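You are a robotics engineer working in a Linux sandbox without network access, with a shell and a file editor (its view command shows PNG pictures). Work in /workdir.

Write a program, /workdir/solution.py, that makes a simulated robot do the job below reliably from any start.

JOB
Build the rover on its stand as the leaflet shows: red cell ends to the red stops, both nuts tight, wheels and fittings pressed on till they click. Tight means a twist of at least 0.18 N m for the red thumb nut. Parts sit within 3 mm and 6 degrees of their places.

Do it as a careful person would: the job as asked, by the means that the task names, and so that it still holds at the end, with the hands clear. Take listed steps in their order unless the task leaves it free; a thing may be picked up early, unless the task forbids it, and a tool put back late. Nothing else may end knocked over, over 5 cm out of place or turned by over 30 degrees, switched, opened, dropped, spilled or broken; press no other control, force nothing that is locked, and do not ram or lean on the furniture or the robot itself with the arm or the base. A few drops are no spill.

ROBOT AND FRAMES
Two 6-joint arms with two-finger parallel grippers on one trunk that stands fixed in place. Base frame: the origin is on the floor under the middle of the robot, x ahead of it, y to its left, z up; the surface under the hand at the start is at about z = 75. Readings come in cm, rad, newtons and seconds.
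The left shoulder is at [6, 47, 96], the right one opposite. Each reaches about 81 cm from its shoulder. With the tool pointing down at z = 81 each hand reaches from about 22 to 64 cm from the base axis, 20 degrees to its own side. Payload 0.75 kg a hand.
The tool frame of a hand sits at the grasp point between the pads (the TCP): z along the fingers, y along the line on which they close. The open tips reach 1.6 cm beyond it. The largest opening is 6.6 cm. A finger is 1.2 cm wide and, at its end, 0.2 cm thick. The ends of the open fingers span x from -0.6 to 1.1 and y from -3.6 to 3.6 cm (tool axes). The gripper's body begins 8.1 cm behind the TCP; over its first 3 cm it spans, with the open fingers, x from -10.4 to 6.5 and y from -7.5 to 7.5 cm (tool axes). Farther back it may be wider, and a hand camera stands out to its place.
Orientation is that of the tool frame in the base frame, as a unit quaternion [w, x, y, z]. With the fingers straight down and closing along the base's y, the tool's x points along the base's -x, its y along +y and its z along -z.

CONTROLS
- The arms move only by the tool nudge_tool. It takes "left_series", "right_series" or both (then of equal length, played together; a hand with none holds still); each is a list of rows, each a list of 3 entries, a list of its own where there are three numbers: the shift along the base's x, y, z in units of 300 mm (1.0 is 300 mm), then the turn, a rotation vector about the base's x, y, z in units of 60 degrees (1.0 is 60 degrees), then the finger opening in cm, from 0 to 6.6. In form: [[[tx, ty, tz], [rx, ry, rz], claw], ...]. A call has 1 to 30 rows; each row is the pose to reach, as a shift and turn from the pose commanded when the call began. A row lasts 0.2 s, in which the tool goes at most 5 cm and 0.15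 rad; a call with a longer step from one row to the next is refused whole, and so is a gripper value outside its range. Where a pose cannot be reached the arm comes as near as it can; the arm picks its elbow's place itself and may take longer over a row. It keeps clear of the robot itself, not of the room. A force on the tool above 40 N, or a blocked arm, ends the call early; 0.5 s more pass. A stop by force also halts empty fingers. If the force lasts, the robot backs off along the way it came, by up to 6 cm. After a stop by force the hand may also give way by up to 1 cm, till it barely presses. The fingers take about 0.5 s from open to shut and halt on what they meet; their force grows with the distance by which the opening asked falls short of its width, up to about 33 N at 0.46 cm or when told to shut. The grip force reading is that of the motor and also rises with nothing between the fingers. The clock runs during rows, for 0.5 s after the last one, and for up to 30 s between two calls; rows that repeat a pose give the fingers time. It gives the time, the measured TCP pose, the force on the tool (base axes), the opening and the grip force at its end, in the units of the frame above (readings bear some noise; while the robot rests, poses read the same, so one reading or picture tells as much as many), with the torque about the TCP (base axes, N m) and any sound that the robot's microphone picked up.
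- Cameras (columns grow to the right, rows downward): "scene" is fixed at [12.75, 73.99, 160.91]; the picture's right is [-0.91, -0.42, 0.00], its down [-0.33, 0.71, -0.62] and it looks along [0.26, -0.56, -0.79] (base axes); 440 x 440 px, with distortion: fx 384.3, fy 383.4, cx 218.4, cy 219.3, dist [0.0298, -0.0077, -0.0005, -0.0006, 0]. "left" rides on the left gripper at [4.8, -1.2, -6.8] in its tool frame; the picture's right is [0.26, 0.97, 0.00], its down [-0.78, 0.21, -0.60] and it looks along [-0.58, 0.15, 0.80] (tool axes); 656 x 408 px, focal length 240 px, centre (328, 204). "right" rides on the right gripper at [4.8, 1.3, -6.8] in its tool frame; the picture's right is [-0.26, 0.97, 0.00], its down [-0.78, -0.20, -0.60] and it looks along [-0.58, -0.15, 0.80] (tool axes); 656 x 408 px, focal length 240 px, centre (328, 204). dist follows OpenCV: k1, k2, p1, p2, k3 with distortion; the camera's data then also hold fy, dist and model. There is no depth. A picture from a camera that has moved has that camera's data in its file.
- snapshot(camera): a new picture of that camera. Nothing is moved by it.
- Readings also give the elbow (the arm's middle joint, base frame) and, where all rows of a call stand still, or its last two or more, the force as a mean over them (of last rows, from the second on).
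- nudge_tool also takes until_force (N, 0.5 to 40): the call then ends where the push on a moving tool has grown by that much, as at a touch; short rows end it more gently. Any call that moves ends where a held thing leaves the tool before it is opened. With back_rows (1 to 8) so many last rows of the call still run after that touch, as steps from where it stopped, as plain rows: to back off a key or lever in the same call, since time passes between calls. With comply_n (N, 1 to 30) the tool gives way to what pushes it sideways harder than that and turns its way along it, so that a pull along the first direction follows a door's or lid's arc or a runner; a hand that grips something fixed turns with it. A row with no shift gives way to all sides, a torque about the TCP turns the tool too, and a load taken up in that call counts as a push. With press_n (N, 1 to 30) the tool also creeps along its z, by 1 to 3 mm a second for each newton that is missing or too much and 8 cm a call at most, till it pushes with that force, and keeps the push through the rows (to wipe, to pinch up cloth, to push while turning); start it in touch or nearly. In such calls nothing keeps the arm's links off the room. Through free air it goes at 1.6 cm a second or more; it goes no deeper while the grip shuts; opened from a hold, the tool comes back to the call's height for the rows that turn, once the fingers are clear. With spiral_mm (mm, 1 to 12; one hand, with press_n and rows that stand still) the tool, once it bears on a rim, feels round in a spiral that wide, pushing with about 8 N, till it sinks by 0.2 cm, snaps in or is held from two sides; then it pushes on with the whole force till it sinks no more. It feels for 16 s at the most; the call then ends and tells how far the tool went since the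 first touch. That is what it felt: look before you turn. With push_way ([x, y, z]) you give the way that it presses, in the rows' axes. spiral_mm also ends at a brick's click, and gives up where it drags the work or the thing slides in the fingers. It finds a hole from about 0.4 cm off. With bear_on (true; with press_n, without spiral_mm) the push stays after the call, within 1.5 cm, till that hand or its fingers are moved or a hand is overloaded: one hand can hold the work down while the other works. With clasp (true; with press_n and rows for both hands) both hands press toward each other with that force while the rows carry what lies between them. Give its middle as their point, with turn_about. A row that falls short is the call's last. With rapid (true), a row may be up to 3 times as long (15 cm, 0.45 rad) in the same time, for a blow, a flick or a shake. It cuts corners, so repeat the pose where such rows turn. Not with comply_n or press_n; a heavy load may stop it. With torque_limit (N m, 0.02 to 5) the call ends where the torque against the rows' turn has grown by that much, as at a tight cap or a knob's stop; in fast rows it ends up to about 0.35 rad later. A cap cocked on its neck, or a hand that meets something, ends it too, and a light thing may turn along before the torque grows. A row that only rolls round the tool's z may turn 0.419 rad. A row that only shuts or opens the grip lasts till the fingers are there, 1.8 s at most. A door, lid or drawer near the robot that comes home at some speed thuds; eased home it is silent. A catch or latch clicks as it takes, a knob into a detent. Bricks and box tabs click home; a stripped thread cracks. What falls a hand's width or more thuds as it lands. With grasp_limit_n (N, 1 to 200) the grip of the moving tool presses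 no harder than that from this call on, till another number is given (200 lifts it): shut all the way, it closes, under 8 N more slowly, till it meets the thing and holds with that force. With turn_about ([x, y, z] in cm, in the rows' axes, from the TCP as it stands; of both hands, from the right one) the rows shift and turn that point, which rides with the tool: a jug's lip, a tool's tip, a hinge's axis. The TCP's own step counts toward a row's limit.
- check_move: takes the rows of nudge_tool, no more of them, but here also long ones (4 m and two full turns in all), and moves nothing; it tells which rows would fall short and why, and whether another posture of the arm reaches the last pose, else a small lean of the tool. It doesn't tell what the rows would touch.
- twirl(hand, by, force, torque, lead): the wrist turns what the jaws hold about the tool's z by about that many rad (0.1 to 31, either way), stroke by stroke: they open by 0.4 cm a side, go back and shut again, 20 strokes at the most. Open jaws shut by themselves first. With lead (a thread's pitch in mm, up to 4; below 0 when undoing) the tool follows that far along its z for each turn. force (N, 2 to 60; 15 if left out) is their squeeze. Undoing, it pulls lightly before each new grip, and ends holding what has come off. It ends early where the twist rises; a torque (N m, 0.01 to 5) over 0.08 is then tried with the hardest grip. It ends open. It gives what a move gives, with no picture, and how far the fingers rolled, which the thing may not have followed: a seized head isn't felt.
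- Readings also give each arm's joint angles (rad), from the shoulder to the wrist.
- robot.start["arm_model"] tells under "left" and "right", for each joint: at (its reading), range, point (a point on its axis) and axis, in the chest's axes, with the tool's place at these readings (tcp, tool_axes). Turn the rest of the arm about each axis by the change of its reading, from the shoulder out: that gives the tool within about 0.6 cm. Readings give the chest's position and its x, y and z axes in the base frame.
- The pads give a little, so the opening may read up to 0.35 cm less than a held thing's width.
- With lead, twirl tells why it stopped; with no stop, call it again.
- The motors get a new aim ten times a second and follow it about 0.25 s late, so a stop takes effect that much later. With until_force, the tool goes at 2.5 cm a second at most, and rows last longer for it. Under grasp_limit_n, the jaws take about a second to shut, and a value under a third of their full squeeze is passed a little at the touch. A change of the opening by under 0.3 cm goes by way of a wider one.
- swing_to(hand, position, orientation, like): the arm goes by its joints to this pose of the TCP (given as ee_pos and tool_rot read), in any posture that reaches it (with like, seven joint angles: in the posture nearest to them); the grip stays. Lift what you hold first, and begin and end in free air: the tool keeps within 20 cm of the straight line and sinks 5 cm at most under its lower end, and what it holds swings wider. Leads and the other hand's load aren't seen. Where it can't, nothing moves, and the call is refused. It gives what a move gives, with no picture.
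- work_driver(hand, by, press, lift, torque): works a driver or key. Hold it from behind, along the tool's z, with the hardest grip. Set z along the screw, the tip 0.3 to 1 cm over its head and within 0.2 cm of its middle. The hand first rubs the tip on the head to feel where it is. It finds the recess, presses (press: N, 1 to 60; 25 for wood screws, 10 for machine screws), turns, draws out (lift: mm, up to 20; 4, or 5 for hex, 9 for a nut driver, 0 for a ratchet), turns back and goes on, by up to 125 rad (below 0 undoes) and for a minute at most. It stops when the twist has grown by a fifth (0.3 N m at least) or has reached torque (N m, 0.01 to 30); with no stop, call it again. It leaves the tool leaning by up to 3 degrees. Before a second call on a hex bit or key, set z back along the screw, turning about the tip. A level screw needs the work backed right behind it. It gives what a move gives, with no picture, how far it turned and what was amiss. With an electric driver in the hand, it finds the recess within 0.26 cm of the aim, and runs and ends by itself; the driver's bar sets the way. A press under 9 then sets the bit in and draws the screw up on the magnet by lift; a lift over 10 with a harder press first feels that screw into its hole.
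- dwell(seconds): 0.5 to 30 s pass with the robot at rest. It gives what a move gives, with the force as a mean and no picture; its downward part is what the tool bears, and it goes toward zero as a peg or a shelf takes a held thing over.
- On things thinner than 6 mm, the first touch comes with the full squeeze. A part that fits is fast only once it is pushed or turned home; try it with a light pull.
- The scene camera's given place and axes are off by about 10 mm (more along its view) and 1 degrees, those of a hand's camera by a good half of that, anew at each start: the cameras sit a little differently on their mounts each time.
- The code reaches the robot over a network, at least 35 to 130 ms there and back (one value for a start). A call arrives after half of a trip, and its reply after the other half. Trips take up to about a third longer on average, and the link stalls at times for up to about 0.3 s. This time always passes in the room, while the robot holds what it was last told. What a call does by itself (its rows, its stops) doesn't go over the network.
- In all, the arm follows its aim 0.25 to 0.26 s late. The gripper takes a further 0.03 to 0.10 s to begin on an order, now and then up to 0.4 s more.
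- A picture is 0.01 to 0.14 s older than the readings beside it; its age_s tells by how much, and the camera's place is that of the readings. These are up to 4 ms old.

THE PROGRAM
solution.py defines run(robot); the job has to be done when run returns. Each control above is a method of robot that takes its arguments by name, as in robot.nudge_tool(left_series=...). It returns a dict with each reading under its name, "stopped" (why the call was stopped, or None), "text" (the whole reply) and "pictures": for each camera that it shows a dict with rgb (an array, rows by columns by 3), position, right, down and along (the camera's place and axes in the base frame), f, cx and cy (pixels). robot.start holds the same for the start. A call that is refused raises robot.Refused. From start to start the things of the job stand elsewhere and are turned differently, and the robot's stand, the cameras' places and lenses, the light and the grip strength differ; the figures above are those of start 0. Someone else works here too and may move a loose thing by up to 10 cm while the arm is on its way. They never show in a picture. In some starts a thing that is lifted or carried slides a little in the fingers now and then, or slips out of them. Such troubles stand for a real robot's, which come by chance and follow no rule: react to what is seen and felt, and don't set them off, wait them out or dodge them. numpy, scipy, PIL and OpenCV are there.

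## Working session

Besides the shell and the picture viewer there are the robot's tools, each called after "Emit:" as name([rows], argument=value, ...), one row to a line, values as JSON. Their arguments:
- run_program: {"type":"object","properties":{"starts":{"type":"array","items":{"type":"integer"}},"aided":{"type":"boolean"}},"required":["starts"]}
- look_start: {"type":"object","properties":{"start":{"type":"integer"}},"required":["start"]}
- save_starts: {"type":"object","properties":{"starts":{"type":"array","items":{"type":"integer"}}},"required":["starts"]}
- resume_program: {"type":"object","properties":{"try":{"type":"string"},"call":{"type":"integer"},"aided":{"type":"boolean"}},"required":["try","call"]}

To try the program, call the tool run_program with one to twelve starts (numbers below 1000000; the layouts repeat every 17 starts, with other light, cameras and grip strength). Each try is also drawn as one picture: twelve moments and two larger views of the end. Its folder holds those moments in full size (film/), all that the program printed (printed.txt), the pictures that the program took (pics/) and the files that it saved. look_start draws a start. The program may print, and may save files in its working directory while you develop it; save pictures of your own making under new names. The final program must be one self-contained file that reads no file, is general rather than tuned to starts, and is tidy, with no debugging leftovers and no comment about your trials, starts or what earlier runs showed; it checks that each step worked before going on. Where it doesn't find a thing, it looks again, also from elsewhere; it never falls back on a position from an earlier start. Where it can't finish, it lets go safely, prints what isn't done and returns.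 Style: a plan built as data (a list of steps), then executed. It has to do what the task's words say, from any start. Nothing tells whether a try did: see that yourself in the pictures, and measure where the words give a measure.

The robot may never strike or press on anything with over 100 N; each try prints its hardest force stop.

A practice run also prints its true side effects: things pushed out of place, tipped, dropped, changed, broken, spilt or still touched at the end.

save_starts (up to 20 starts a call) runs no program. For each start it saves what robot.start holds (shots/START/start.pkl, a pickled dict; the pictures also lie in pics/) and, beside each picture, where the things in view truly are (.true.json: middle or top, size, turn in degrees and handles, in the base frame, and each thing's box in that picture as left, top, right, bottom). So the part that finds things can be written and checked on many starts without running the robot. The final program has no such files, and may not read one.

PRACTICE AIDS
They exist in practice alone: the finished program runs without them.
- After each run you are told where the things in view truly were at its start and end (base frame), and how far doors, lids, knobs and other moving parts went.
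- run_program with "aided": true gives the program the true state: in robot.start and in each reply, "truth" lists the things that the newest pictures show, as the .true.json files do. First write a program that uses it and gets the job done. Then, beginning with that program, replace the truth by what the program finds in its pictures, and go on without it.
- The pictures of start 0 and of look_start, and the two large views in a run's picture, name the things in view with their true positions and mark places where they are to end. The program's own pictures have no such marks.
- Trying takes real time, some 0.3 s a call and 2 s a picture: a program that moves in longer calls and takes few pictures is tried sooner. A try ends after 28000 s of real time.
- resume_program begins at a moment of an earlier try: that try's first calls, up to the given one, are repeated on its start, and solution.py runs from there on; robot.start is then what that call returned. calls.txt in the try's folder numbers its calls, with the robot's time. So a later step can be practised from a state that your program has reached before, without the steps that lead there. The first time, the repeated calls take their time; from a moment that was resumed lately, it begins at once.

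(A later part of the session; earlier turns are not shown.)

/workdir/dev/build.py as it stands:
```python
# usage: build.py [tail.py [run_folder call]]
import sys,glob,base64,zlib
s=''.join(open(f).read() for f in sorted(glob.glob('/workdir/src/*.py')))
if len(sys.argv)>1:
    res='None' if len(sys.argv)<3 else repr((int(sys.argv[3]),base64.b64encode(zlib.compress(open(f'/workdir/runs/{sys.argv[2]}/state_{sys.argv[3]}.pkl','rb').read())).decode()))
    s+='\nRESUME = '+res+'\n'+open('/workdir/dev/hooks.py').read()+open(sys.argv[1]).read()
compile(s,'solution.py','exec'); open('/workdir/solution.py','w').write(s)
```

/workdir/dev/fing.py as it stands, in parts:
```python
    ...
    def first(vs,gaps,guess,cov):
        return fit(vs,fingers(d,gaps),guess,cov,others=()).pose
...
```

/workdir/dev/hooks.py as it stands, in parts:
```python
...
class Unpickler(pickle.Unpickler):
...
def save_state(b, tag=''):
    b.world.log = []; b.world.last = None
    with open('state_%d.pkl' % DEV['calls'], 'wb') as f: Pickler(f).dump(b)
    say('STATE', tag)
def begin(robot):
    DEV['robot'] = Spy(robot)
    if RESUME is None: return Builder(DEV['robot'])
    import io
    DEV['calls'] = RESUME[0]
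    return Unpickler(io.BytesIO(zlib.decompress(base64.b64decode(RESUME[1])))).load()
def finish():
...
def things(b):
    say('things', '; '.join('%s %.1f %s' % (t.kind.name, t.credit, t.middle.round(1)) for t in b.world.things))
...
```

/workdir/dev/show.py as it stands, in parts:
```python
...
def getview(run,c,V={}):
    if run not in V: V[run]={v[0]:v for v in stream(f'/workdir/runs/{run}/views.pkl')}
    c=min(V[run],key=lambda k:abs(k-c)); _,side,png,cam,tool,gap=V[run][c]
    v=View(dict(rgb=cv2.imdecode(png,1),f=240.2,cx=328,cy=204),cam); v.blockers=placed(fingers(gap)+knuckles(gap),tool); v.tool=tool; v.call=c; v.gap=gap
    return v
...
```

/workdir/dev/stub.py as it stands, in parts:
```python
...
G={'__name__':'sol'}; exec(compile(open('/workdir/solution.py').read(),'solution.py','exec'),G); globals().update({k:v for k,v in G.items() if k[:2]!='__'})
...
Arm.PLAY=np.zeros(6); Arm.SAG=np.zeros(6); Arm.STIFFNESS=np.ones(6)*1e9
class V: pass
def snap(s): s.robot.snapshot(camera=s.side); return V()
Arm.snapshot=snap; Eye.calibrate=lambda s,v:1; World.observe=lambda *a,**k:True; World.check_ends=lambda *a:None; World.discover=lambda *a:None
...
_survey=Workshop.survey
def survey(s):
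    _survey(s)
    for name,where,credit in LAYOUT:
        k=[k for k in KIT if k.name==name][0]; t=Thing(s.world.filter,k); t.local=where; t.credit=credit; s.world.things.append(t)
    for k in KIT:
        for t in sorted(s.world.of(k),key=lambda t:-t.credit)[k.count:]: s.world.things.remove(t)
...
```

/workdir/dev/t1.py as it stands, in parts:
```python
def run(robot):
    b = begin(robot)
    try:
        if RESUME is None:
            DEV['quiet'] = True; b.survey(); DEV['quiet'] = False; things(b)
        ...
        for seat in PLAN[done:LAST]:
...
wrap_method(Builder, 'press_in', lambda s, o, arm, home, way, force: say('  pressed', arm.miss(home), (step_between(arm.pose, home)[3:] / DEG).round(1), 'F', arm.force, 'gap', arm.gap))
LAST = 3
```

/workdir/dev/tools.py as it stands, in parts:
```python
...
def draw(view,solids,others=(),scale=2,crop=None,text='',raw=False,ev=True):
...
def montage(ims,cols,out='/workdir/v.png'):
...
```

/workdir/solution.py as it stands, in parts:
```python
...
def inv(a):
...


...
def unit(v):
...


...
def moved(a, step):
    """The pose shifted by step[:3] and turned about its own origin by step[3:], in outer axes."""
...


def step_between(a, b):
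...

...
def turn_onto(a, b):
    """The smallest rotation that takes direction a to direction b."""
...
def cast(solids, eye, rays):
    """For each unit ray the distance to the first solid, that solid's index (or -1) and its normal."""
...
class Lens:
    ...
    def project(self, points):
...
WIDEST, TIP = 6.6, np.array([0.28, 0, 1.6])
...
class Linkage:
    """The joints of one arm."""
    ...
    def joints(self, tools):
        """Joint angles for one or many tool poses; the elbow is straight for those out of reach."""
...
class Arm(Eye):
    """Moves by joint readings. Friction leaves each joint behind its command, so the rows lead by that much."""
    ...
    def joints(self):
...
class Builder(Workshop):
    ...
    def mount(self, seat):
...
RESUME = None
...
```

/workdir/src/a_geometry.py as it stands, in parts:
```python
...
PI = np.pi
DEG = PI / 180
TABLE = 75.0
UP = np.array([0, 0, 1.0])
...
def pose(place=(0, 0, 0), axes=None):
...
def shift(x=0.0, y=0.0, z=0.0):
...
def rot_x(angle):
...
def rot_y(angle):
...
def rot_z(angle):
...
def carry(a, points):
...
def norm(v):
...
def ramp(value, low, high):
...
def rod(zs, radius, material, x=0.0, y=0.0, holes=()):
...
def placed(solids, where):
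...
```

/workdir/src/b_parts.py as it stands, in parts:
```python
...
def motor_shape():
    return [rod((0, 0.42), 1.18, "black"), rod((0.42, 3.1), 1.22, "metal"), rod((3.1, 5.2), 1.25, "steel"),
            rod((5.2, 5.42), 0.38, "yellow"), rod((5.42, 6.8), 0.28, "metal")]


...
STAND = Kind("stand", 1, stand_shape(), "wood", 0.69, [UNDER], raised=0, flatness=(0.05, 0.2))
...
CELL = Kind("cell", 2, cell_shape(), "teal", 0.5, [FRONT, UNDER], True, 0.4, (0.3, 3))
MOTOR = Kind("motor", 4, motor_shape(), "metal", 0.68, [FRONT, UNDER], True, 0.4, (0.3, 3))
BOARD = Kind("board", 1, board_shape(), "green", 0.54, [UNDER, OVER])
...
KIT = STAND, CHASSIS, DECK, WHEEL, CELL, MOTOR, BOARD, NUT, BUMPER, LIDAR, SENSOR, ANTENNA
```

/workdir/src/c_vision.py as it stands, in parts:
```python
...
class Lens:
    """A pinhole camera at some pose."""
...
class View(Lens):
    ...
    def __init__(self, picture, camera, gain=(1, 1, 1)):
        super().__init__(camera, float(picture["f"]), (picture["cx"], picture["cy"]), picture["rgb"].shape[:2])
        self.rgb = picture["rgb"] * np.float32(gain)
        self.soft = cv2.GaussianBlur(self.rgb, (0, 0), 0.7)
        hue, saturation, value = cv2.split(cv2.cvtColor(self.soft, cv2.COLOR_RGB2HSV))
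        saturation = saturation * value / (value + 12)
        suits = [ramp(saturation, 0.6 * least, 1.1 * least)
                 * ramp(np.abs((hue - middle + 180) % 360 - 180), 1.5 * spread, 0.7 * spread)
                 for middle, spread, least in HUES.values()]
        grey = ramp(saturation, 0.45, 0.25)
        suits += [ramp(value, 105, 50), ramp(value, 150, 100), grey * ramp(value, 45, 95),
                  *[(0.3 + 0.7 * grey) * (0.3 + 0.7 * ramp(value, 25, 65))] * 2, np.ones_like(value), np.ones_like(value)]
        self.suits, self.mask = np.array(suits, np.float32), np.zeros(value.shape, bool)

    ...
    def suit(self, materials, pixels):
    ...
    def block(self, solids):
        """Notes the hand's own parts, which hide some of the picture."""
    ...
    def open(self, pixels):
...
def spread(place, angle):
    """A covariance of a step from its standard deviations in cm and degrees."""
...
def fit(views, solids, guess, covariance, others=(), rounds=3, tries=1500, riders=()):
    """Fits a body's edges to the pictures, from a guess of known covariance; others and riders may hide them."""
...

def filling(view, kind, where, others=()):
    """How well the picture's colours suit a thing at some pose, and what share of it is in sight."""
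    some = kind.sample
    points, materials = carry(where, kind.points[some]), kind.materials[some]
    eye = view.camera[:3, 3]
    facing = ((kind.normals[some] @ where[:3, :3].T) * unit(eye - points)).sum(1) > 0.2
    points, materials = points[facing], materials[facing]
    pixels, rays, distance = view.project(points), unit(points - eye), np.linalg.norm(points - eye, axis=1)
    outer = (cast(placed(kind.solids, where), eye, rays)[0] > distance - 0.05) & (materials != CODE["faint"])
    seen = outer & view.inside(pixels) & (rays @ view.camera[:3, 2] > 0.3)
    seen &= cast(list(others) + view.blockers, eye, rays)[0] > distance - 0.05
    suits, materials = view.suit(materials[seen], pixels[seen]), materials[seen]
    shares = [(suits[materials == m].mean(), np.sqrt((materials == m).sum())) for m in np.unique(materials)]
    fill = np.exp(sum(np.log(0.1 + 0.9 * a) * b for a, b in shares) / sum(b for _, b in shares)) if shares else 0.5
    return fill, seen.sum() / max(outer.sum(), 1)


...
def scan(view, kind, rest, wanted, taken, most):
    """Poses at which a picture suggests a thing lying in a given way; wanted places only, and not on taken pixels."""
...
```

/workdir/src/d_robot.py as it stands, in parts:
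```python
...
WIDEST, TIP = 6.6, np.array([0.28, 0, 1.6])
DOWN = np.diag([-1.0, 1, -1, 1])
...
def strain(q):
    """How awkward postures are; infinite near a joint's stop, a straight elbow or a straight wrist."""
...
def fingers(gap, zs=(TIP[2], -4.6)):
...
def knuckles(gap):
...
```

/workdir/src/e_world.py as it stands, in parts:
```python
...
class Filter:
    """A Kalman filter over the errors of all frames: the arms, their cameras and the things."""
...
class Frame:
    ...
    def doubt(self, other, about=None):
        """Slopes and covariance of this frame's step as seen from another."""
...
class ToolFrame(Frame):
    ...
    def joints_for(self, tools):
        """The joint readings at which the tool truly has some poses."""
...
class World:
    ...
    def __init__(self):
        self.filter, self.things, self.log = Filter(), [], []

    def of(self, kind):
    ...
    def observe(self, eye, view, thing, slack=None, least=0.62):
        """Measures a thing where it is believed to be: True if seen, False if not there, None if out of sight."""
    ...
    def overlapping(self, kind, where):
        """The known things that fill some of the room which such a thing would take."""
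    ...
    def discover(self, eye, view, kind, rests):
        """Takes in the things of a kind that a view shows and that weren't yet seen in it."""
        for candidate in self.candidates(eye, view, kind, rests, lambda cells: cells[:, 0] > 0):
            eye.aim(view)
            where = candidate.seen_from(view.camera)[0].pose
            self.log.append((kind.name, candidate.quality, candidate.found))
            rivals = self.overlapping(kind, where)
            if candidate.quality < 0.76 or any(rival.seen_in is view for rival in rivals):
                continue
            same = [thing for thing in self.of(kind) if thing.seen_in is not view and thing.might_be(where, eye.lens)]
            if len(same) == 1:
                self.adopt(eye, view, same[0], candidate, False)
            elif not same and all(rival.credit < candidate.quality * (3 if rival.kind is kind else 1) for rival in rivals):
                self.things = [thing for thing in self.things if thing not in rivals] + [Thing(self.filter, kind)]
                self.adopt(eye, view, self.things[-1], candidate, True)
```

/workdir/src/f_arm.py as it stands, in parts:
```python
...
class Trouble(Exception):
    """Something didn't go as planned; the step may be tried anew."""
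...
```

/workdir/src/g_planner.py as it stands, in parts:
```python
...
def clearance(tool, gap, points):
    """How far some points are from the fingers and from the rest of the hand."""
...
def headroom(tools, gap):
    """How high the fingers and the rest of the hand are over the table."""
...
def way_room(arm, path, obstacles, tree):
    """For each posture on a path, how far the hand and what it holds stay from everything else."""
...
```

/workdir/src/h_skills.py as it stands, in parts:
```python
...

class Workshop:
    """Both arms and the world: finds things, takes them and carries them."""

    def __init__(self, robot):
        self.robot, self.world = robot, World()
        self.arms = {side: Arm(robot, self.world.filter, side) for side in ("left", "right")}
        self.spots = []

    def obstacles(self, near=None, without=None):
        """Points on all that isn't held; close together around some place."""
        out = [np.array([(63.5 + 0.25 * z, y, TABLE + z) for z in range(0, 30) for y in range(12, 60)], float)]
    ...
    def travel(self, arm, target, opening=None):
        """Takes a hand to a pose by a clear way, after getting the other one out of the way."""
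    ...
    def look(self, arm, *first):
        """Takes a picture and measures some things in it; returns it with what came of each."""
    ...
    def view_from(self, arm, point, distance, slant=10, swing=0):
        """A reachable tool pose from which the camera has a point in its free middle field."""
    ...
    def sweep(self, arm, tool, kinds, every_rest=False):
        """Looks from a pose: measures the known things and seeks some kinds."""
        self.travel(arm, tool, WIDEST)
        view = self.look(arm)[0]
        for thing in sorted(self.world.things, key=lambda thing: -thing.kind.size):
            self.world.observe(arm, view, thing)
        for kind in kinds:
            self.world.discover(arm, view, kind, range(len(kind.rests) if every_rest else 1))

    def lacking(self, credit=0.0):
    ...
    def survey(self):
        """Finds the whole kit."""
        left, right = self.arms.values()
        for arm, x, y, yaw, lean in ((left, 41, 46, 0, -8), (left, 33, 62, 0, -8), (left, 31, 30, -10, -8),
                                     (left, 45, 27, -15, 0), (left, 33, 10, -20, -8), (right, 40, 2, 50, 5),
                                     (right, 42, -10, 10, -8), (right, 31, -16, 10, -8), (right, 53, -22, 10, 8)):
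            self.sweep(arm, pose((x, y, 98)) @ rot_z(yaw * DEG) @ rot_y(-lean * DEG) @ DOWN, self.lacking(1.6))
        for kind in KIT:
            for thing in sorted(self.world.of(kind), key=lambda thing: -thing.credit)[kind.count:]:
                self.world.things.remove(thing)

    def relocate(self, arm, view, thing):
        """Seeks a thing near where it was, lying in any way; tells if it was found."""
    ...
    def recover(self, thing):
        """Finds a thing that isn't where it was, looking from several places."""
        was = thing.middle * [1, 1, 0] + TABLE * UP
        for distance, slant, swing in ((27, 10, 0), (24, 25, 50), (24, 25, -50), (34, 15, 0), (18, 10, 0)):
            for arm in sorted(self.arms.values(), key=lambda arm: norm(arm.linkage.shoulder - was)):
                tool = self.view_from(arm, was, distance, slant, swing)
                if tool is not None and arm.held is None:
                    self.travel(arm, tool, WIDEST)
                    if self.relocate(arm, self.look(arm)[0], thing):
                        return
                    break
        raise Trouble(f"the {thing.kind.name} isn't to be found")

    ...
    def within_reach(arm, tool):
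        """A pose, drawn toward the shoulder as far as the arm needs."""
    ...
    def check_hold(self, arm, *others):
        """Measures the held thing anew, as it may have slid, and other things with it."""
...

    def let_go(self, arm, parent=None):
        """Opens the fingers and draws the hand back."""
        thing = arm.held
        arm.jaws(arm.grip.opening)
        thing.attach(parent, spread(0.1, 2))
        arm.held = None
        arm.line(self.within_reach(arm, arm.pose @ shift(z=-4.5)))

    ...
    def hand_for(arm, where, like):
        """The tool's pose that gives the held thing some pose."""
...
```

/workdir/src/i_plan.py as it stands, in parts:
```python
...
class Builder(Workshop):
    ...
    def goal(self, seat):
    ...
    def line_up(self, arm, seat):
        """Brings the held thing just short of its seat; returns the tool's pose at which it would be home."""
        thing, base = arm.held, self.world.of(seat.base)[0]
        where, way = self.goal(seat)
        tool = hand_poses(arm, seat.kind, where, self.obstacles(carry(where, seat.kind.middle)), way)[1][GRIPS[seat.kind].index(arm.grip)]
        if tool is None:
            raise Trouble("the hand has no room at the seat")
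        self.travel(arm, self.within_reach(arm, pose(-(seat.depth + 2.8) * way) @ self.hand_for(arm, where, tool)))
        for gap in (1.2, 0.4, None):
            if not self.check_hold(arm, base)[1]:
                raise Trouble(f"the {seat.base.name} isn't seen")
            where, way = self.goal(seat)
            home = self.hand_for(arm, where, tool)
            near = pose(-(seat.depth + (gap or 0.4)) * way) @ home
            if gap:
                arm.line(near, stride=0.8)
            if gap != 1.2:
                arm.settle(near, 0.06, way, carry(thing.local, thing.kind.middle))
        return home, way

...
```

View /workdir/v.png

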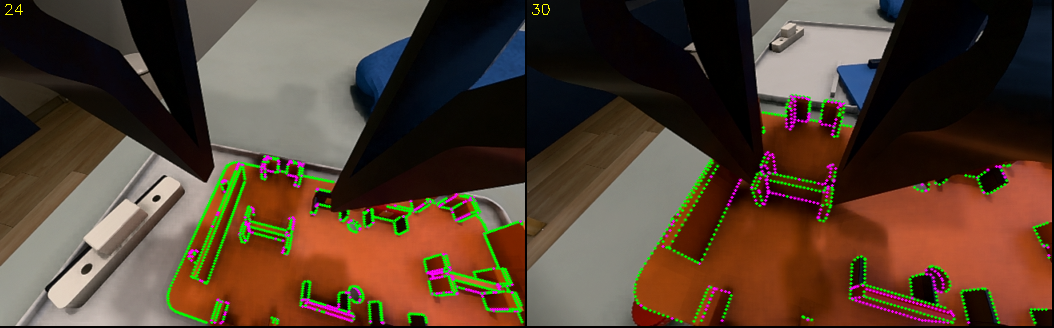

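```bash
cd /workdir; python - <<'E'
s=open('src/c_vision.py').read()
s=s.replace('''def filling(view, kind, where, others=()):
    """How well the picture's colours suit a thing at some pose, and what share of it is in sight."""
''','''def exposure(view, kind, where, others=()):
    """Pixels and materials of some points that are in sight on a thing, and what share of it that is."""
''').replace('''    suits, materials = view.suit(materials[seen], pixels[seen]), materials[seen]
''','''    return pixels[seen], materials[seen], seen.sum() / max(outer.sum(), 1)


def filling(view, kind, where, others=()):
    """How well the picture's colours suit a thing at some pose, and what share of it is in sight."""
    pixels, materials, share = exposure(view, kind, where, others)
    suits = view.suit(materials, pixels)
''').replace("    return fill, seen.sum() / max(outer.sum(), 1)\n","    return fill, share\n")
open('src/c_vision.py','w').write(s)
s=open('src/h_skills.py').read()
s=s.replace('''        self.travel(arm, tool, WIDEST)
        view = self.look(arm)[0]
        for thing in sorted(self.world.things, key=lambda thing: -thing.kind.size):
            self.world.observe(arm, view, thing)
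        for kind in kinds:
            self.world.discover(arm, view, kind, range(len(kind.rests) if every_rest else 1))
''','''        self.travel(arm, self.within_reach(arm, tool), WIDEST)
        view = self.look(arm)[0]
        for kind in sorted(KIT, key=lambda kind: (kind.count > 1 and arm.side == "right" and not self.linked(), KIT.index(kind))):
            unseen = [thing for thing in self.world.of(kind) if not self.world.observe(arm, view, thing)]
            if kind.count > 1 and arm.side == "right" and not self.linked():
                continue
            if kind in kinds or any(exposure(view, kind, thing.pose)[2] > 0.5 for thing in unseen):
                self.world.discover(arm, view, kind, range(len(kind.rests) if every_rest else 1))

    def linked(self):
        """Whether it is known how the two arms stand to each other."""
        left, right = self.arms.values()
        return np.trace(right.tool.doubt(left.tool, np.array([45, 0, TABLE]))[1][:2, :2]) < 1.0
''')
s=s.replace('''        for arm, x, y, yaw, lean in ((left, 41, 46, 0, -8), (left, 33, 62, 0, -8), (left, 31, 30, -10, -8),
                                     (left, 45, 27, -15, 0), (left, 33, 10, -20, -8), (right, 40, 2, 50, 5),
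                                     (right, 42, -10, 10, -8), (right, 31, -16, 10, -8), (right, 53, -22, 10, 8)):
            self.sweep(arm, pose((x, y, 98)) @ rot_z(yaw * DEG) @ rot_y(-lean * DEG) @ DOWN, self.lacking(1.6))
''','''        for arm, views in SURVEY.items():
            arm = self.arms[arm]
            for stand in self.world.of(STAND)[:1] * (arm is right):
                for distance in (30, 36, 42):
                    tool = self.view_from(arm, stand.middle, distance, 30)
                    if tool is not None and not self.linked():
                        self.sweep(arm, tool, [])
            for x, y, yaw, lean in views:
                self.sweep(arm, pose((x, y, 98)) @ rot_z(yaw * DEG) @ rot_y(-lean * DEG) @ DOWN, self.lacking(1.6))
''')
s=s.replace('''

class Workshop''','''
# Places (x, y), headings and leans from which each hand looks the table over.
SURVEY = {"left": ((41, 46, 0, -8), (33, 62, 0, -8), (31, 30, -10, -8), (45, 27, -15, 0), (33, 10, -20, -8)),
          "right": ((44, -4, 25, -5), (42, -16, 10, -8), (31, -14, 10, -8), (53, -22, 10, 12))}


class Workshop''')
s=s.replace('''    def let_go(''','''    def peek(self, arm, over, base):
        """Measures a thing that the load would hide from a pose, by looking past the load first."""
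        for aside, rise in ((0, 0), (5, 2), (9, 3), (13, 4), (16, 6)):
            tool = self.within_reach(arm, shift(z=rise) @ over @ shift(x=aside))
            lens = Lens(tool @ arm.lens.local, middle=(328, 204), shape=(408, 656))
            load = placed(arm.held.kind.solids, tool @ arm.held.local) + placed(fingers(arm.gap), tool)
            if np.isfinite(strain(arm.tool.joints_for(tool))) and exposure(lens, base.kind, base.pose, load)[2] > (0.55 if aside else 0.25):
                break
        if aside:
            self.travel(arm, tool)
            if not self.check_hold(arm, base)[1]:
                raise Trouble(f"the {base.kind.name} isn't seen")
        return aside > 0

    def let_go(''')
open('src/h_skills.py','w').write(s)
s=open('src/i_plan.py').read()
s=s.replace('''        self.travel(arm, self.within_reach(arm, pose(-(seat.depth + 2.8) * way) @ self.hand_for(arm, where, tool)))
''','''        hidden = self.peek(arm, pose(-(seat.depth + 1.2) * way) @ tool, base)
        where, way = self.goal(seat)
        self.travel(arm, self.within_reach(arm, pose(-(seat.depth + 2.8) * way) @ self.hand_for(arm, where, tool)))
''').replace("if not self.check_hold(arm, base)[1]:","if not self.check_hold(arm, base)[1] and not hidden:")
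open('src/i_plan.py','w').write(s)
s=open('dev/stub.py').read().replace("class V: pass","class V: pass\n_e=exposure; G['exposure']=lambda v,*a:(0,0,0) if isinstance(v,V) else _e(v,*a); Workshop.linked=lambda s:True")
open('dev/stub.py','w').write(s)
E
sed -i 's/^LAST = 3/LAST = 5/' dev/t1.py; python dev/build.py dev/t1.py && python dev/stub.py 31; tail -3 /tmp/stub/log.txt
```

```text
31 sim 139s pics 40 cpu 1s
[118 139s] rear right motor off seat [ 0. -0. -0.] [-0. -0.  0.]
[118 139s] STATE end
[118 139s] END real 1s
```

Emit:
run_program(starts=[2])

```text
start 2: the program ran to its end; ended at 73 s after 33 calls; force stops 0; side effects: rover chassis is still touched; picture: runs/012_start2/film.png
truly, at the start (base frame, cm): build stand middle [47.5, 20.0, 76.8], turned -90.0 degrees; orange chassis middle [47.4, 56.3, 77.4], turned -90.0 degrees; blue deck middle [50.6, 37.6, 77.7], turned -158.0 degrees; gear motor middle [48.1, -0.7, 76.6], turned -172.0 degrees; gear motor middle [48.1, -9.9, 76.6], turned -172.0 degrees; gear motor middle [42.7, -0.7, 76.6], turned -172.0 degrees; gear motor middle [42.7, -9.9, 76.6], turned -172.0 degrees; teal cell middle [48.1, -18.9, 76.3], turned -160.0 degrees; teal cell middle [42.7, -18.9, 76.3], turned -160.0 degrees; rover wheel middle [55.1, 0.8, 78.4], turned -103.0 degrees; rover wheel middle [55.1, -5.9, 78.4], turned -103.0 degrees; rover wheel middle [55.1, -12.6, 78.4], turned -103.0 degrees; rover wheel middle [55.1, -19.3, 78.4], turned -103.0 degrees; red thumb nut middle [28.1, 31.3, 75.8], turned -119.0 degrees; red thumb nut middle [34.9, 13.8, 75.8], turned 72.0 degrees; white bumper middle [32.1, 53.9, 76.7], turned -105.0 degrees
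truly, at the end (base frame, cm): build stand middle [47.5, 20.0, 76.8], turned -90.0 degrees; orange chassis middle [46.7, 4.3, 87.4], turned -90.0 degrees; blue deck middle [50.6, 37.6, 77.7], turned -158.0 degrees; gear motor middle [48.1, -0.7, 76.6], turned -172.0 degrees; gear motor middle [48.1, -9.9, 76.6], turned -172.0 degrees; gear motor middle [42.7, -0.7, 76.6], turned -172.0 degrees; gear motor middle [42.7, -9.9, 76.6], turned -172.0 degrees; teal cell middle [48.1, -18.9, 76.3], turned -160.0 degrees; teal cell middle [42.7, -18.9, 76.3], turned -160.0 degrees; rover wheel middle [55.1, 0.8, 78.4], turned -103.0 degrees; rover wheel middle [55.1, -5.9, 78.4], turned -103.0 degrees; rover wheel middle [55.1, -12.6, 78.4], turned -103.0 degrees; rover wheel middle [55.1, -19.3, 78.4], turned -103.0 degrees; red thumb nut middle [28.1, 31.3, 75.8], turned -119.0 degrees; red thumb nut middle [34.9, 13.8, 75.8], turned 72.0 degrees; white bumper middle [32.1, 53.9, 76.7], turned -105.0 degrees
```

```bash
cd /workdir; cut -c1-600 runs/012_start2/log.txt | grep -v "settled" | head -90
```

```text
[22 53s] things stand 4.5 [47.3 20.1 76.8]; chassis 3.9 [47.  56.4 77.5]; deck 4.4 [50.4 37.7 77.8]; bumper 3.0 [31.8 53.9 76.7]; board 2.1 [34.8  6.9 76. ]; nut 3.2 [27.8 31.3 75.9]; nut 4.6 [34.7 13.8 75.7]; motor 2.6 [48.1 -0.8 76.5]; motor 2.6 [42.6 -0.7 76.4]; sensor 3.4 [43.   9.7 75.7]; wheel 4.8 [55.   0.7 78.4]; wheel 4.7 [55.  -6.  78.4]; cell 3.7 [ 42.7 -19.   76.2]; cell 3.2 [ 48.1 -19.   76. ]; lidar 1.8 [ 41.8 -27.   77. ]; wheel 3.0 [ 55.1 -19.4  78.3]; wheel 1.9 [ 55.  -12.7  78.4]; antenna 0.8 [ 34.4 -20.7  80. ]
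[22 53s] STATE chassis
[22 53s] route chassis [47.   56.42 77.5 ] left grip 0 lean 0 relay None
[24 57s]   see chassis True q1.12 sh0.76 n683 d [-0.    0.1  -0.08] [ 0.3  0.3 -0.1]
[26 59s]   see chassis True q1.08 sh0.71 n606 d [ 0.02  0.   -0.01] [0.  0.1 0. ]
[29 63s]   jaws left (0,) gap 3.27
[33 72s]   see chassis True q0.99 sh0.42 n236 d [-0.02  0.02  0.01] [0.2 0.1 0.1]
[33 72s] Traceback (most recent call last):
  File "solution.py", line 1873, in run
    b.mount(seat); say(seat.name, rel(b, seat, thing))
    ~~~~~~~^^^^^^
  File "solution.py", line 1788, in mount
    home, way = self.line_up(arm, seat)
                ~~~~~~~~~~~~^^^^^^^^^^^
  File "solution.py", line 1763, in line_up
    hidden = self.peek(arm, pose(-(seat.depth + 1.2) * way) @ tool, base)
  File "solution.py", line 1667, in peek
    raise Trouble(f"the {base.kind.name} isn't seen")
<run_path>.Trouble: the stand isn't seen

[33 72s] END real 105s
```

```bash
cd /workdir; python - <<'E'
s=open('src/h_skills.py').read()
a=s.index('    def peek('); b=s.index('    def let_go(')
s=s[:a]+'''    def in_sight(self, arm, tool, thing):
        """What share of a thing the camera would show from a tool pose, past the hand and its load."""
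        lens = Lens(tool @ arm.lens.local, middle=(328, 204), shape=(408, 656))
        lens.blockers = placed(fingers(arm.gap) + knuckles(arm.gap), tool)
        load = [] if arm.held is None else placed(arm.held.kind.solids, tool @ arm.held.local)
        return exposure(lens, thing.kind, thing.pose, load)[2] * np.isfinite(strain(arm.tool.joints_for(tool)))

    def peek(self, arm, over, base):
        """Measures a thing that the load would hide from a pose by looking past the load; tells if that was needed."""
        if self.in_sight(arm, over, base) > 0.2:
            return False
        obstacles = self.obstacles()
        tree, options = cKDTree(obstacles), []
        for aside, k in itertools.product((7, 11, 15, 19), range(8)):
            tool = pose(aside * rot_z(k * PI / 4)[:3, 0] + 3 * UP) @ over
            if way_room(arm, [arm.tool.joints_for(tool)], obstacles, tree)[0] > 1.5:
                options.append((min(self.in_sight(arm, tool, base), 0.8) - 0.015 * aside, tool))
        if options:
            self.travel(arm, max(options, key=lambda option: option[0])[1])
        if not options or not self.check_hold(arm, base)[1]:
            raise Trouble(f"the {base.kind.name} isn't seen")
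        return True

'''+s[b:]
open('src/h_skills.py','w').write(s)
E
python dev/build.py dev/t1.py && python dev/stub.py 31; tail -1 /tmp/stub/log.txt; python dev/show.py 012_start2 14 16 18 33
```

```text
31 sim 139s pics 40 cpu 1s
[118 139s] END real 1s
```

View /workdir/v.png

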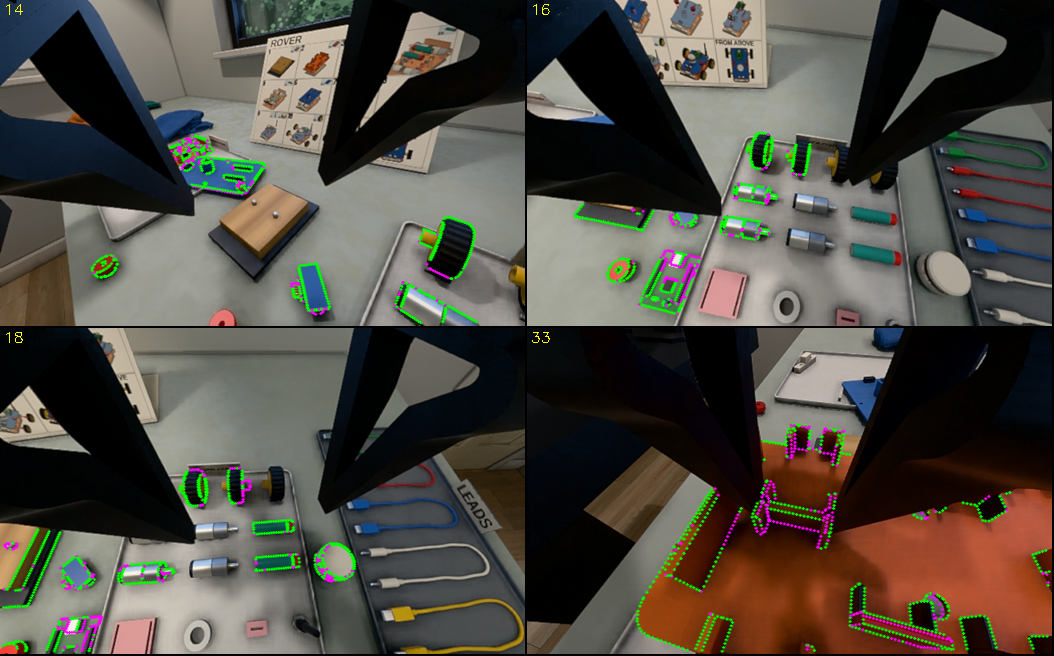

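```bash
cd /workdir; cat > /tmp/a.py <<'E'
exec(open('/workdir/dev/show.py').read().split("\nif __name__")[0])
ims=[]
for c in (16,18):
    v=getview('012_start2',c); v.block(v.blockers); k=MOTOR
    for g in scan(v,k,0,lambda c:c[:,0]>0,v.mask,8):
        f=fit([v],k.solids,g,spread(.6,(2.5,2.5,7)),rounds=4); print(c,carry(g,k.middle)[:2],'%.2f'%f.score,np.array(filling(v,k,f.pose)))
    for x in (42.7,48.1):
        f=fit([v],k.solids,shift(x,-9.9+3.4,76.65)@rot_x(PI/2),spread(.4,2),rounds=4); print(' true',f.score,filling(v,k,f.pose)); ims.append(draw(v,placed(k.solids,f.pose),scale=260))
montage(ims,4)
E
python /tmp/a.py
```

```text
16 [ 42.98 -10.  ] 0.63 [0.8 1. ]
16 [48.08 -0.64] 0.51 [0.7 1. ]
16 [42.98 -0.64] 0.59 [0.79 1.  ]
16 [ 48.08 -10.  ] 0.66 [0.77 1.  ]
16 [74.04  7.87] 0.19 [0.66 1.  ]
16 [57.45 -3.19] 0.27 [0.62 1.  ]
16 [ 60.   -10.43] 0.36 [0.89 1.  ]
16 [73.19 11.28] 0.15 [0.62 1.  ]
 true 0.6016070309187147 (np.float64(0.7865284878794411), np.float64(1.0))
 true 0.6535588968681195 (np.float64(0.778529815583478), np.float64(1.0))
18 [42.55 -1.06] 0.53 [0.82 1.  ]
18 [ 42.55 -10.  ] 0.55 [0.79 1.  ]
18 [ 47.66 -10.  ] 0.50 [0.77 0.95]
18 [ 57.02 -16.38] 0.25 [0.8 1. ]
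18 [59.57 -9.15] 0.40 [0.92 1.  ]
18 [38.3   4.89] 0.21 [0.68 1.  ]
18 [42.55 -6.6 ] 0.34 [0.75 1.  ]
18 [ 56.6 -10. ] 0.21 [0.81 1.  ]
 true 0.5588064395723791 (np.float64(0.734848535707636), np.float64(1.0))
 true 0.543446303953749 (np.float64(0.7820497445517255), np.float64(0.8978102189781022))
```

View /workdir/v.png

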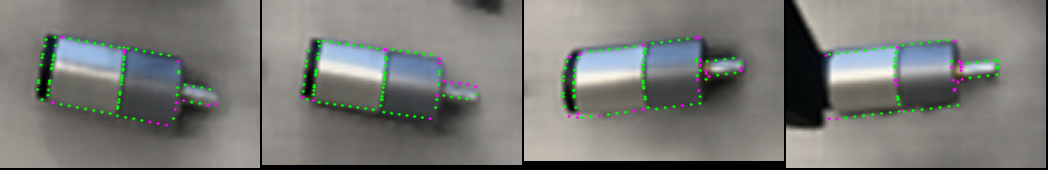

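```bash
cd /workdir; python - <<'E'
s=open('src/c_vision.py').read()
s=s.replace("*[(0.3 + 0.7 * grey) * (0.3 + 0.7 * ramp(value, 25, 65))] * 2","*[(0.3 + 0.7 * ramp(saturation, 0.65, 0.45)) * (0.3 + 0.7 * ramp(value, 25, 55))] * 2")
open('src/c_vision.py','w').write(s)
s=open('src/b_parts.py').read().replace('motor_shape(), "metal", 0.68','motor_shape(), "metal", 0.66').replace('rod((5.2, 5.42), 0.38, "yellow")','rod((5.2, 5.42), 0.38, "steel")')
open('src/b_parts.py','w').write(s)
s=open('src/e_world.py').read()
s=s.replace("            self.log.append((kind.name, candidate.quality, candidate.found))\n","")
s=s.replace('''            if candidate.quality < 0.76 or any(rival.seen_in is view for rival in rivals):
                continue
''','''            if any(rival.seen_in is view for rival in rivals):
                continue
            if candidate.quality < 0.76:
                self.hints += [(candidate.quality, kind, where)] * (candidate.quality > 0.4)
                continue
''').replace("self.filter, self.things, self.log = Filter(), [], []","self.filter, self.things, self.hints = Filter(), [], []")
open('src/e_world.py','w').write(s)
s=open('src/h_skills.py').read()
s=s.replace('''        for kind in KIT:
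            for thing in sorted(self.world.of(kind), key=lambda thing: -thing.credit)[kind.count:]:
                self.world.things.remove(thing)
''','''        for kind in self.lacking():
            self.seek(kind)
        for kind in KIT:
            for thing in sorted(self.world.of(kind), key=lambda thing: -thing.credit)[kind.count:]:
                self.world.things.remove(thing)

    def look_at(self, point, distance, slant=10, swing=0):
        """The nearest free arm that can look at a point, and the tool's pose for that."""
        for arm in sorted(self.arms.values(), key=lambda arm: norm(arm.linkage.shoulder - point)):
            tool = self.view_from(arm, point, distance, slant, swing)
            if tool is not None and arm.held is None and min(*clearance(tool, WIDEST, self.obstacles()), *headroom(tool, WIDEST)) > 1.9:
                return arm, tool
        return None

    def seek(self, kind):
        """Looks for missing things: closely where a picture hinted at one, then all over the table."""
        hints = sorted((hint for hint in self.world.hints if hint[1] is kind), key=lambda hint: -hint[0])
        places = []
        for _, _, where in hints:
            middle = carry(where, kind.middle)
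            if not self.world.overlapping(kind, where) and all(norm(middle - place) > 5 for place in places):
                places.append(middle)
        views = [(place, 19 + kind.size, 25, 0) for place in places[:4]]
        views += [(np.array([x, y, TABLE]), 28, 20, swing) for swing in (0, 40) for x in (58, 36)
                  for y in ((-30, -12, 6, 24, 42, 60, 76) if x > 40 else (76, 60, 42, 24, 6, -12, -30))]
        for view in views:
            found = self.look_at(*view) if kind in self.lacking() else None
            if found:
                self.sweep(*found, [kind], True)
''')
s=s.replace('''            for arm in sorted(self.arms.values(), key=lambda arm: norm(arm.linkage.shoulder - was)):
                tool = self.view_from(arm, was, distance, slant, swing)
                if tool is not None and arm.held is None:
                    self.travel(arm, tool, WIDEST)
                    if self.relocate(arm, self.look(arm)[0], thing):
                        return
                    break
''','''            found = self.look_at(was, distance, slant, swing)
            if found:
                self.travel(*found, WIDEST)
                if self.relocate(found[0], self.look(found[0])[0], thing):
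                    return
''')
open('src/h_skills.py','w').write(s)
s=open('dev/hooks.py').read().replace("b.world.log = []; ","").replace("    return Unpickler(io.BytesIO(zlib.decompress(base64.b64decode(RESUME[1])))).load()","    b = Unpickler(io.BytesIO(zlib.decompress(base64.b64decode(RESUME[1])))).load()\n    b.world.__dict__.setdefault('hints', [])\n    return b")
open('dev/hooks.py','w').write(s)
s=open('dev/stub.py').read().replace("    _survey(s)\n","    s.seek=lambda k:None; _survey(s); del s.seek\n")
open('dev/stub.py','w').write(s)
E
python dev/build.py dev/t1.py && python dev/stub.py 31; tail -1 /tmp/stub/log.txt; sed -i 's/^LAST = 5/LAST = 9/' dev/t1.py; python dev/build.py dev/t1.py
```

```text
31 sim 139s pics 40 cpu 2s
[118 139s] END real 2s
```

Emit:
run_program(starts=[2])

```text
start 2: the program ran to its end; ended at 6 s after 3 calls; force stops 0; side effects: none; picture: runs/013_start2/film.png
truly, at the start (base frame, cm): build stand middle [47.5, 20.0, 76.8], turned -90.0 degrees; orange chassis middle [47.4, 56.3, 77.4], turned -90.0 degrees; blue deck middle [50.6, 37.6, 77.7], turned -158.0 degrees; gear motor middle [48.1, -0.7, 76.6], turned -172.0 degrees; gear motor middle [48.1, -9.9, 76.6], turned -172.0 degrees; gear motor middle [42.7, -0.7, 76.6], turned -172.0 degrees; gear motor middle [42.7, -9.9, 76.6], turned -172.0 degrees; teal cell middle [48.1, -18.9, 76.3], turned -160.0 degrees; teal cell middle [42.7, -18.9, 76.3], turned -160.0 degrees; rover wheel middle [55.1, 0.8, 78.4], turned -103.0 degrees; rover wheel middle [55.1, -5.9, 78.4], turned -103.0 degrees; rover wheel middle [55.1, -12.6, 78.4], turned -103.0 degrees; rover wheel middle [55.1, -19.3, 78.4], turned -103.0 degrees; red thumb nut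 middle [28.1, 31.3, 75.8], turned -119.0 degrees; red thumb nut middle [34.9, 13.8, 75.8], turned 72.0 degrees; white bumper middle [32.1, 53.9, 76.7], turned -105.0 degrees
truly, at the end (base frame, cm): build stand middle [47.5, 20.0, 76.8], turned -90.0 degrees; orange chassis middle [47.4, 56.3, 77.4], turned -90.0 degrees; blue deck middle [50.6, 37.6, 77.7], turned -158.0 degrees; gear motor middle [48.1, -0.7, 76.6], turned -172.0 degrees; gear motor middle [48.1, -9.9, 76.6], turned -172.0 degrees; gear motor middle [42.7, -0.7, 76.6], turned -172.0 degrees; gear motor middle [42.7, -9.9, 76.6], turned -172.0 degrees; teal cell middle [48.1, -18.9, 76.3], turned -160.0 degrees; teal cell middle [42.7, -18.9, 76.3], turned -160.0 degrees; rover wheel middle [55.1, 0.8, 78.4], turned -103.0 degrees; rover wheel middle [55.1, -5.9, 78.4], turned -103.0 degrees; rover wheel middle [55.1, -12.6, 78.4], turned -103.0 degrees; rover wheel middle [55.1, -19.3, 78.4], turned -103.0 degrees; red thumb nut middle [28.1, 31.3, 75.8], turned -119.0 degrees; red thumb nut middle [34.9, 13.8, 75.8], turned 72.0 degrees; white bumper middle [32.1, 53.9, 76.7], turned -105.0 degrees
```

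```bash
cd /workdir; cut -c1-200 runs/013_start2/log.txt | grep -v "settled\|things" | head -70
```

```text
[3 6s] ent call last):
  File "solution.py", line 1906, in run
                         ~~~~~~~~^^
  File "solution.py", line 1511, in survey
    self.sweep(arm, pose((x, y, 98)) @ rot_z(yaw * DEG) @ rot_y(-lean * DEG) @ DOWN, self.lacking(1.6))
    ~~~~~~~~~~^^^^^^^^^^^^^^^^^^^^^^^^^^^^^^^^^^^^^^^^^^^^^^^^^^^^^^^^^^^^^^^^^^^^^^^^^^^^^^^^^^^^^^^^^
  File "solution.py", line 1490, in sweep
    self.world.discover(arm, view, kind, range(len(kind.rests) if every_rest else 1))
    ~~~~~~~~~~~~~~~~~~~^^^^^^^^^^^^^^^^^^^^^^^^^^^^^^^^^^^^^^^^^^^^^^^^^^^^^^^^^^^^^^
  File "solution.py", line 1163, in discover
    self.hints += [(candidate.quality, kind, where)] * (candidate.quality > 0.4)
                  ~~~~~~~~~~~~~~~~~~~~~~~~~~~~~~~~~~~^~~~~~~~~~~~~~~~~~~~~~~~~~~
TypeError: can't multiply sequence by non-int of type 'numpy.bool'

[3 6s] END real 6s
```

```bash
cd /workdir; python - <<'E'
s=open('src/e_world.py').read()
s=s.replace("                self.hints += [(candidate.quality, kind, where)] * (candidate.quality > 0.4)\n","                if candidate.quality > 0.4:\n                    self.hints.append((candidate.quality, kind, where))\n")
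open('src/e_world.py','w').write(s)
E
cat > dev/sim.py <<'E'
# stand-in with drawn pictures and simple holding; usage: sim.py start [event=call ...]
import sys,os,pickle,numpy as np,time
N=int(sys.argv[1]); os.makedirs(f'/tmp/sim{N}',exist_ok=True); os.chdir(f'/tmp/sim{N}')
G={'__name__':'sol'}; exec(compile(open('/workdir/solution.py').read(),'solution.py','exec'),G); globals().update({k:v for k,v in G.items() if k[:2]!='__'})
COL=dict(orange=(205,90,35),red=(200,35,30),blue=(35,95,190),teal=(25,125,112),green=(25,105,50),yellow=(205,160,30),wood=(190,140,80),black=(15,15,17),slate=(50,50,58),white=(215,212,200),metal=(190,190,195),steel=(100,105,115),faint=(120,115,90),open=(0,0,0),paper=(215,205,185))
class Robot:
    class Refused(Exception): pass
    def __init__(s,n):
        s.start=pickle.load(open(f'/workdir/shots/{n}/start.pkl','rb')); s.r={k:v for k,v in s.start.items()}; s.r['text']=''; s.r['stopped']=None; s.pics=0; s.n=0
        s.T={k:Linkage(k).tool(np.delete(s.r[k+'_joint angles'],2)) for k in ('left','right')}; s.rng=np.random.default_rng(n)
        s.off={k:s.rng.normal(size=6)*1.3*DEG for k in s.T}; s.held={k:None for k in s.T}; s.mount={}
        for k in s.T:
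            p=s.start['pictures'][k]; s.mount[k]=moved(inv(s.T[k])@pose(p['position'],Rotation.from_matrix(np.array([p['right'],p['down'],p['along']]).T).as_matrix()),s.rng.normal(size=6)*[.2,.2,.3,.005,.005,.005])
        kinds={k.name:k for k in G.values() if isinstance(k,Kind)}; s.things=[]
        for k in kinds.values():
            for name,where,credit in sorted([t for t in pickle.load(open(f'/workdir/dev/sv/sv{n}.pkl','rb'))[0] if t[0]==k.name],key=lambda t:-t[2])[:k.count]: s.things.append([k,s.lay(k,where)])
        s.events={int(a.split('=')[1]):a.split('=')[0] for a in sys.argv[2:]}; s.due=None
    def lay(s,k,where,floor=None):
        rest=max(k.rests,key=lambda r:r[2,:3]@where[2,:3]); m=carry(where,k.middle)
        out=pose(m,turn_onto(where[:3,:3]@rest[2,:3],UP)@where[:3,:3]); out[2,3]=TABLE+(k.raised if floor is None else floor)+carry(rest,k.middle)[2]
        return out@pose(-k.middle)
    def true(s,side): L=Linkage(side); return L.tool(L.joints(s.T[side])+s.off[side])
    def nudge_tool(s,**kw):
        s.n+=1; s.r['stopped']=None; s.due=s.events.get(s.n,s.due)
        for side in s.T:
            rows=kw.get(side+'_series')
            if not rows: continue
            assert len(rows)<=30; last=s.T[side]
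            for p,w,c in rows:
                T=moved(s.T[side],np.r_[np.array(p)*30,np.array(w)*PI/3]); d=step_between(last,T); assert norm(d[:3])<=5 and (norm(d[3:])<=.15 or norm(d[:3])<1e-6 and norm(d[3:])<.419),d; last=T
            q=Linkage(side).joints(T)
            if norm(Linkage(side).tool(q)[:3,3]-T[:3,3])>.05: print('  out of reach',s.n)
            far=norm((T-s.T[side])[:3,3])>8
            s.T[side]=T; s.r[side+'_joint angles']=list(np.insert(q,2,0)); s.r[side+'_ee_pos']=list(T[:3,3]); tool=s.true(side); h=s.held[side]
            if h: h[0][1]=tool@h[1]
            if h and s.due=='drop' and far:
                k=h[0][0]; h[0][1]=s.lay(k,pose((36,30+s.rng.uniform(-3,3),75))@rot_z(s.rng.uniform(0,6))@k.rests[s.rng.integers(len(k.rests))],0); s.held[side]=h=None; s.due=None; s.r['stopped']='the thing left the fingers'; print('  dropped',k.name)
            if h and s.due=='slide' and far: h[1]=pose(TIP)@rot_y(.15)@shift(z=.2)@pose(-TIP)@h[1]; h[0][1]=tool@h[1]; s.due=None; print('  slid',h[0][0].name)
            if not h and s.due=='move' and far:
                t=min(s.things,key=lambda t:norm(carry(t[1],t[0].middle)-T[:3,3])); t[1]=s.lay(t[0],pose((36,28,0))@rot_z(1)@pose(-t[1][:3,3]*[1,1,0])@t[1]); s.due=None; print('  moved',t[0].name)
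            if h and c>h[2]+.1: s.held[side]=h=None
            if not h and c<s.r[side+'_finger_gap']-.1:
                for t in s.things:
                    P=carry(inv(tool)@t[1],t[0].points); P=P[(np.abs(P[:,0]-.28)<.6)&(P[:,2]<1.6)&(P[:,2]>.3)&(np.abs(P[:,1])<s.r[side+'_finger_gap']/2+.05)]
                    if len(P)>1 and np.ptp(P[:,1])>c and (not h or len(P)>h[3]): h=[t,inv(tool)@t[1],np.ptp(P[:,1]),len(P)]
                s.held[side]=h
            s.r[side+'_finger_gap']=h[2]-.05 if h else c
            s.r['time_s']+=len(rows)*.2+.6
        return dict(s.r)
    def snapshot(s,camera):
        s.pics+=1; tool=s.true(camera); L=Lens(tool@s.mount[camera],240.2,(328,204),(408,656)); eye=L.camera[:3,3]; gap=s.r[camera+'_finger_gap']
        rays=L.rays(np.stack(np.meshgrid(np.arange(656),np.arange(408)),-1)); depth=np.full((408,656),1e9); im=np.zeros((408,656,3),np.float32)+(135,138,128)
        for so in [x for k,w in s.things for x in placed(k.solids,w)]+placed(fingers(gap)+knuckles(gap),tool):
            z=(so.corners-eye)@L.camera[:3,2]
            if z.max()<.5: continue
            px=L.project(so.corners); lo=np.clip(px.min(0),0,(656,408)).astype(int); hi=np.clip(px.max(0)+2,0,(656,408)).astype(int); sl=np.s_[lo[1]:hi[1],lo[0]:hi[0]]
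            if (hi<=lo).any(): continue
            d,i,nrm=cast([so],eye,rays[sl].reshape(-1,3)); d=d.reshape(depth[sl].shape); m=d<depth[sl]; depth[sl][m]=d[m]
            im[sl][m]=np.outer(.72+.28*nrm[m.ravel()]@unit([-.4,.5,1]),COL[so.material])
        im=cv2.GaussianBlur(im,(0,0),.8)+s.rng.normal(size=im.shape)*1.5
        return dict(s.r,pictures={camera:dict(rgb=im.clip(0,255).astype(np.uint8),f=240.2,cx=328,cy=204)})
    def __getattr__(s,k): return lambda **kw: dict(s.r)
Arm.PLAY=np.zeros(6); Arm.SAG=np.zeros(6); Arm.STIFFNESS=np.ones(6)*1e9
R=Robot(N); t=time.time(); G['run'](R); print(N,'sim %.0fs pics %d cpu %.0fs'%(R.r['time_s'],R.pics,time.time()-t))
E
python dev/build.py dev/t1.py; timeout 500 python dev/sim.py 31; grep -v "settled\|  see\|jaws\|STATE\|pressed" /tmp/sim31/log.txt | cut -c1-150
```

```text
31 sim 307s pics 72 cpu 36s
[22 32s] things chassis 2.7 [45.3 70.3 77.4]; deck 5.2 [46.9 56.6 77.3]; nut 5.3 [34.6 39.4 76. ]; nut 5.1 [55.5 41.8 76. ]; bumper 3.6 [31.  69.6 76.
[22 32s] route chassis [45.27 70.33 77.38] left grip 6 lean 0 relay None
[43 54s] chassis off seat [-0.   -0.01 -0.01] [-0.  0. -0.]
[43 54s] route motor [42.86  9.12 76.63] left grip 1 lean 0 relay None
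[63 80s] front left motor off seat [ 0.01 -0.01 -0.  ] [ 0.   0.  -0.1]
[63 80s] route motor [48.29  9.14 76.62] left grip 4 lean 21 relay None
[82 100s] front right motor off seat [ 0.01 -0.01 -0.02] [-0.1 -0.   0.2]
[82 100s] route motor [42.89 -0.21 76.63] left grip 1 lean 12 relay None
[101 123s] rear left motor off seat [ 0.01 -0.01 -0.02] [-0.2  0.  -0.2]
[101 123s] route motor [48.37 -0.19 76.63] left grip 4 lean 21 relay None
[120 143s] rear right motor off seat [ 0.   -0.02 -0.03] [-0.2  0.   0.2]
[120 143s] route cell [42.87 -9.02 76.23] right grip 2 lean 24 relay [45.71  1.42 76.3 ]
[136 170s] route cell [42.9  -0.21 76.05] left grip 1 lean 14 relay None
[157 198s] front cell off seat [-0.    0.01  0.01] [ 0.1  0.  -0. ]
[157 198s] route cell [48.28 -9.09 76.32] right grip 0 lean 15 relay [46.15 -0.21 76.3 ]
[173 224s] route cell [42.9  -0.21 76.05] left grip 0 lean 14 relay None
[195 257s] rear cell off seat [-0.01  0.07  0.08] [-2.8 -0.  -0.4]
[195 257s] route bumper [31.01 69.65 76.77] left grip 1 lean 1 relay None
[214 278s] bumper off seat [0.   0.01 0.  ] [-0.1  0.   0. ]
[214 278s] route deck [46.99 56.61 77.3 ] left grip 20 lean 0 relay None
[236 307s] deck off seat [ 0. -0. -0.] [-0.  -0.1 -0. ]
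[236 307s] END real 36s
```

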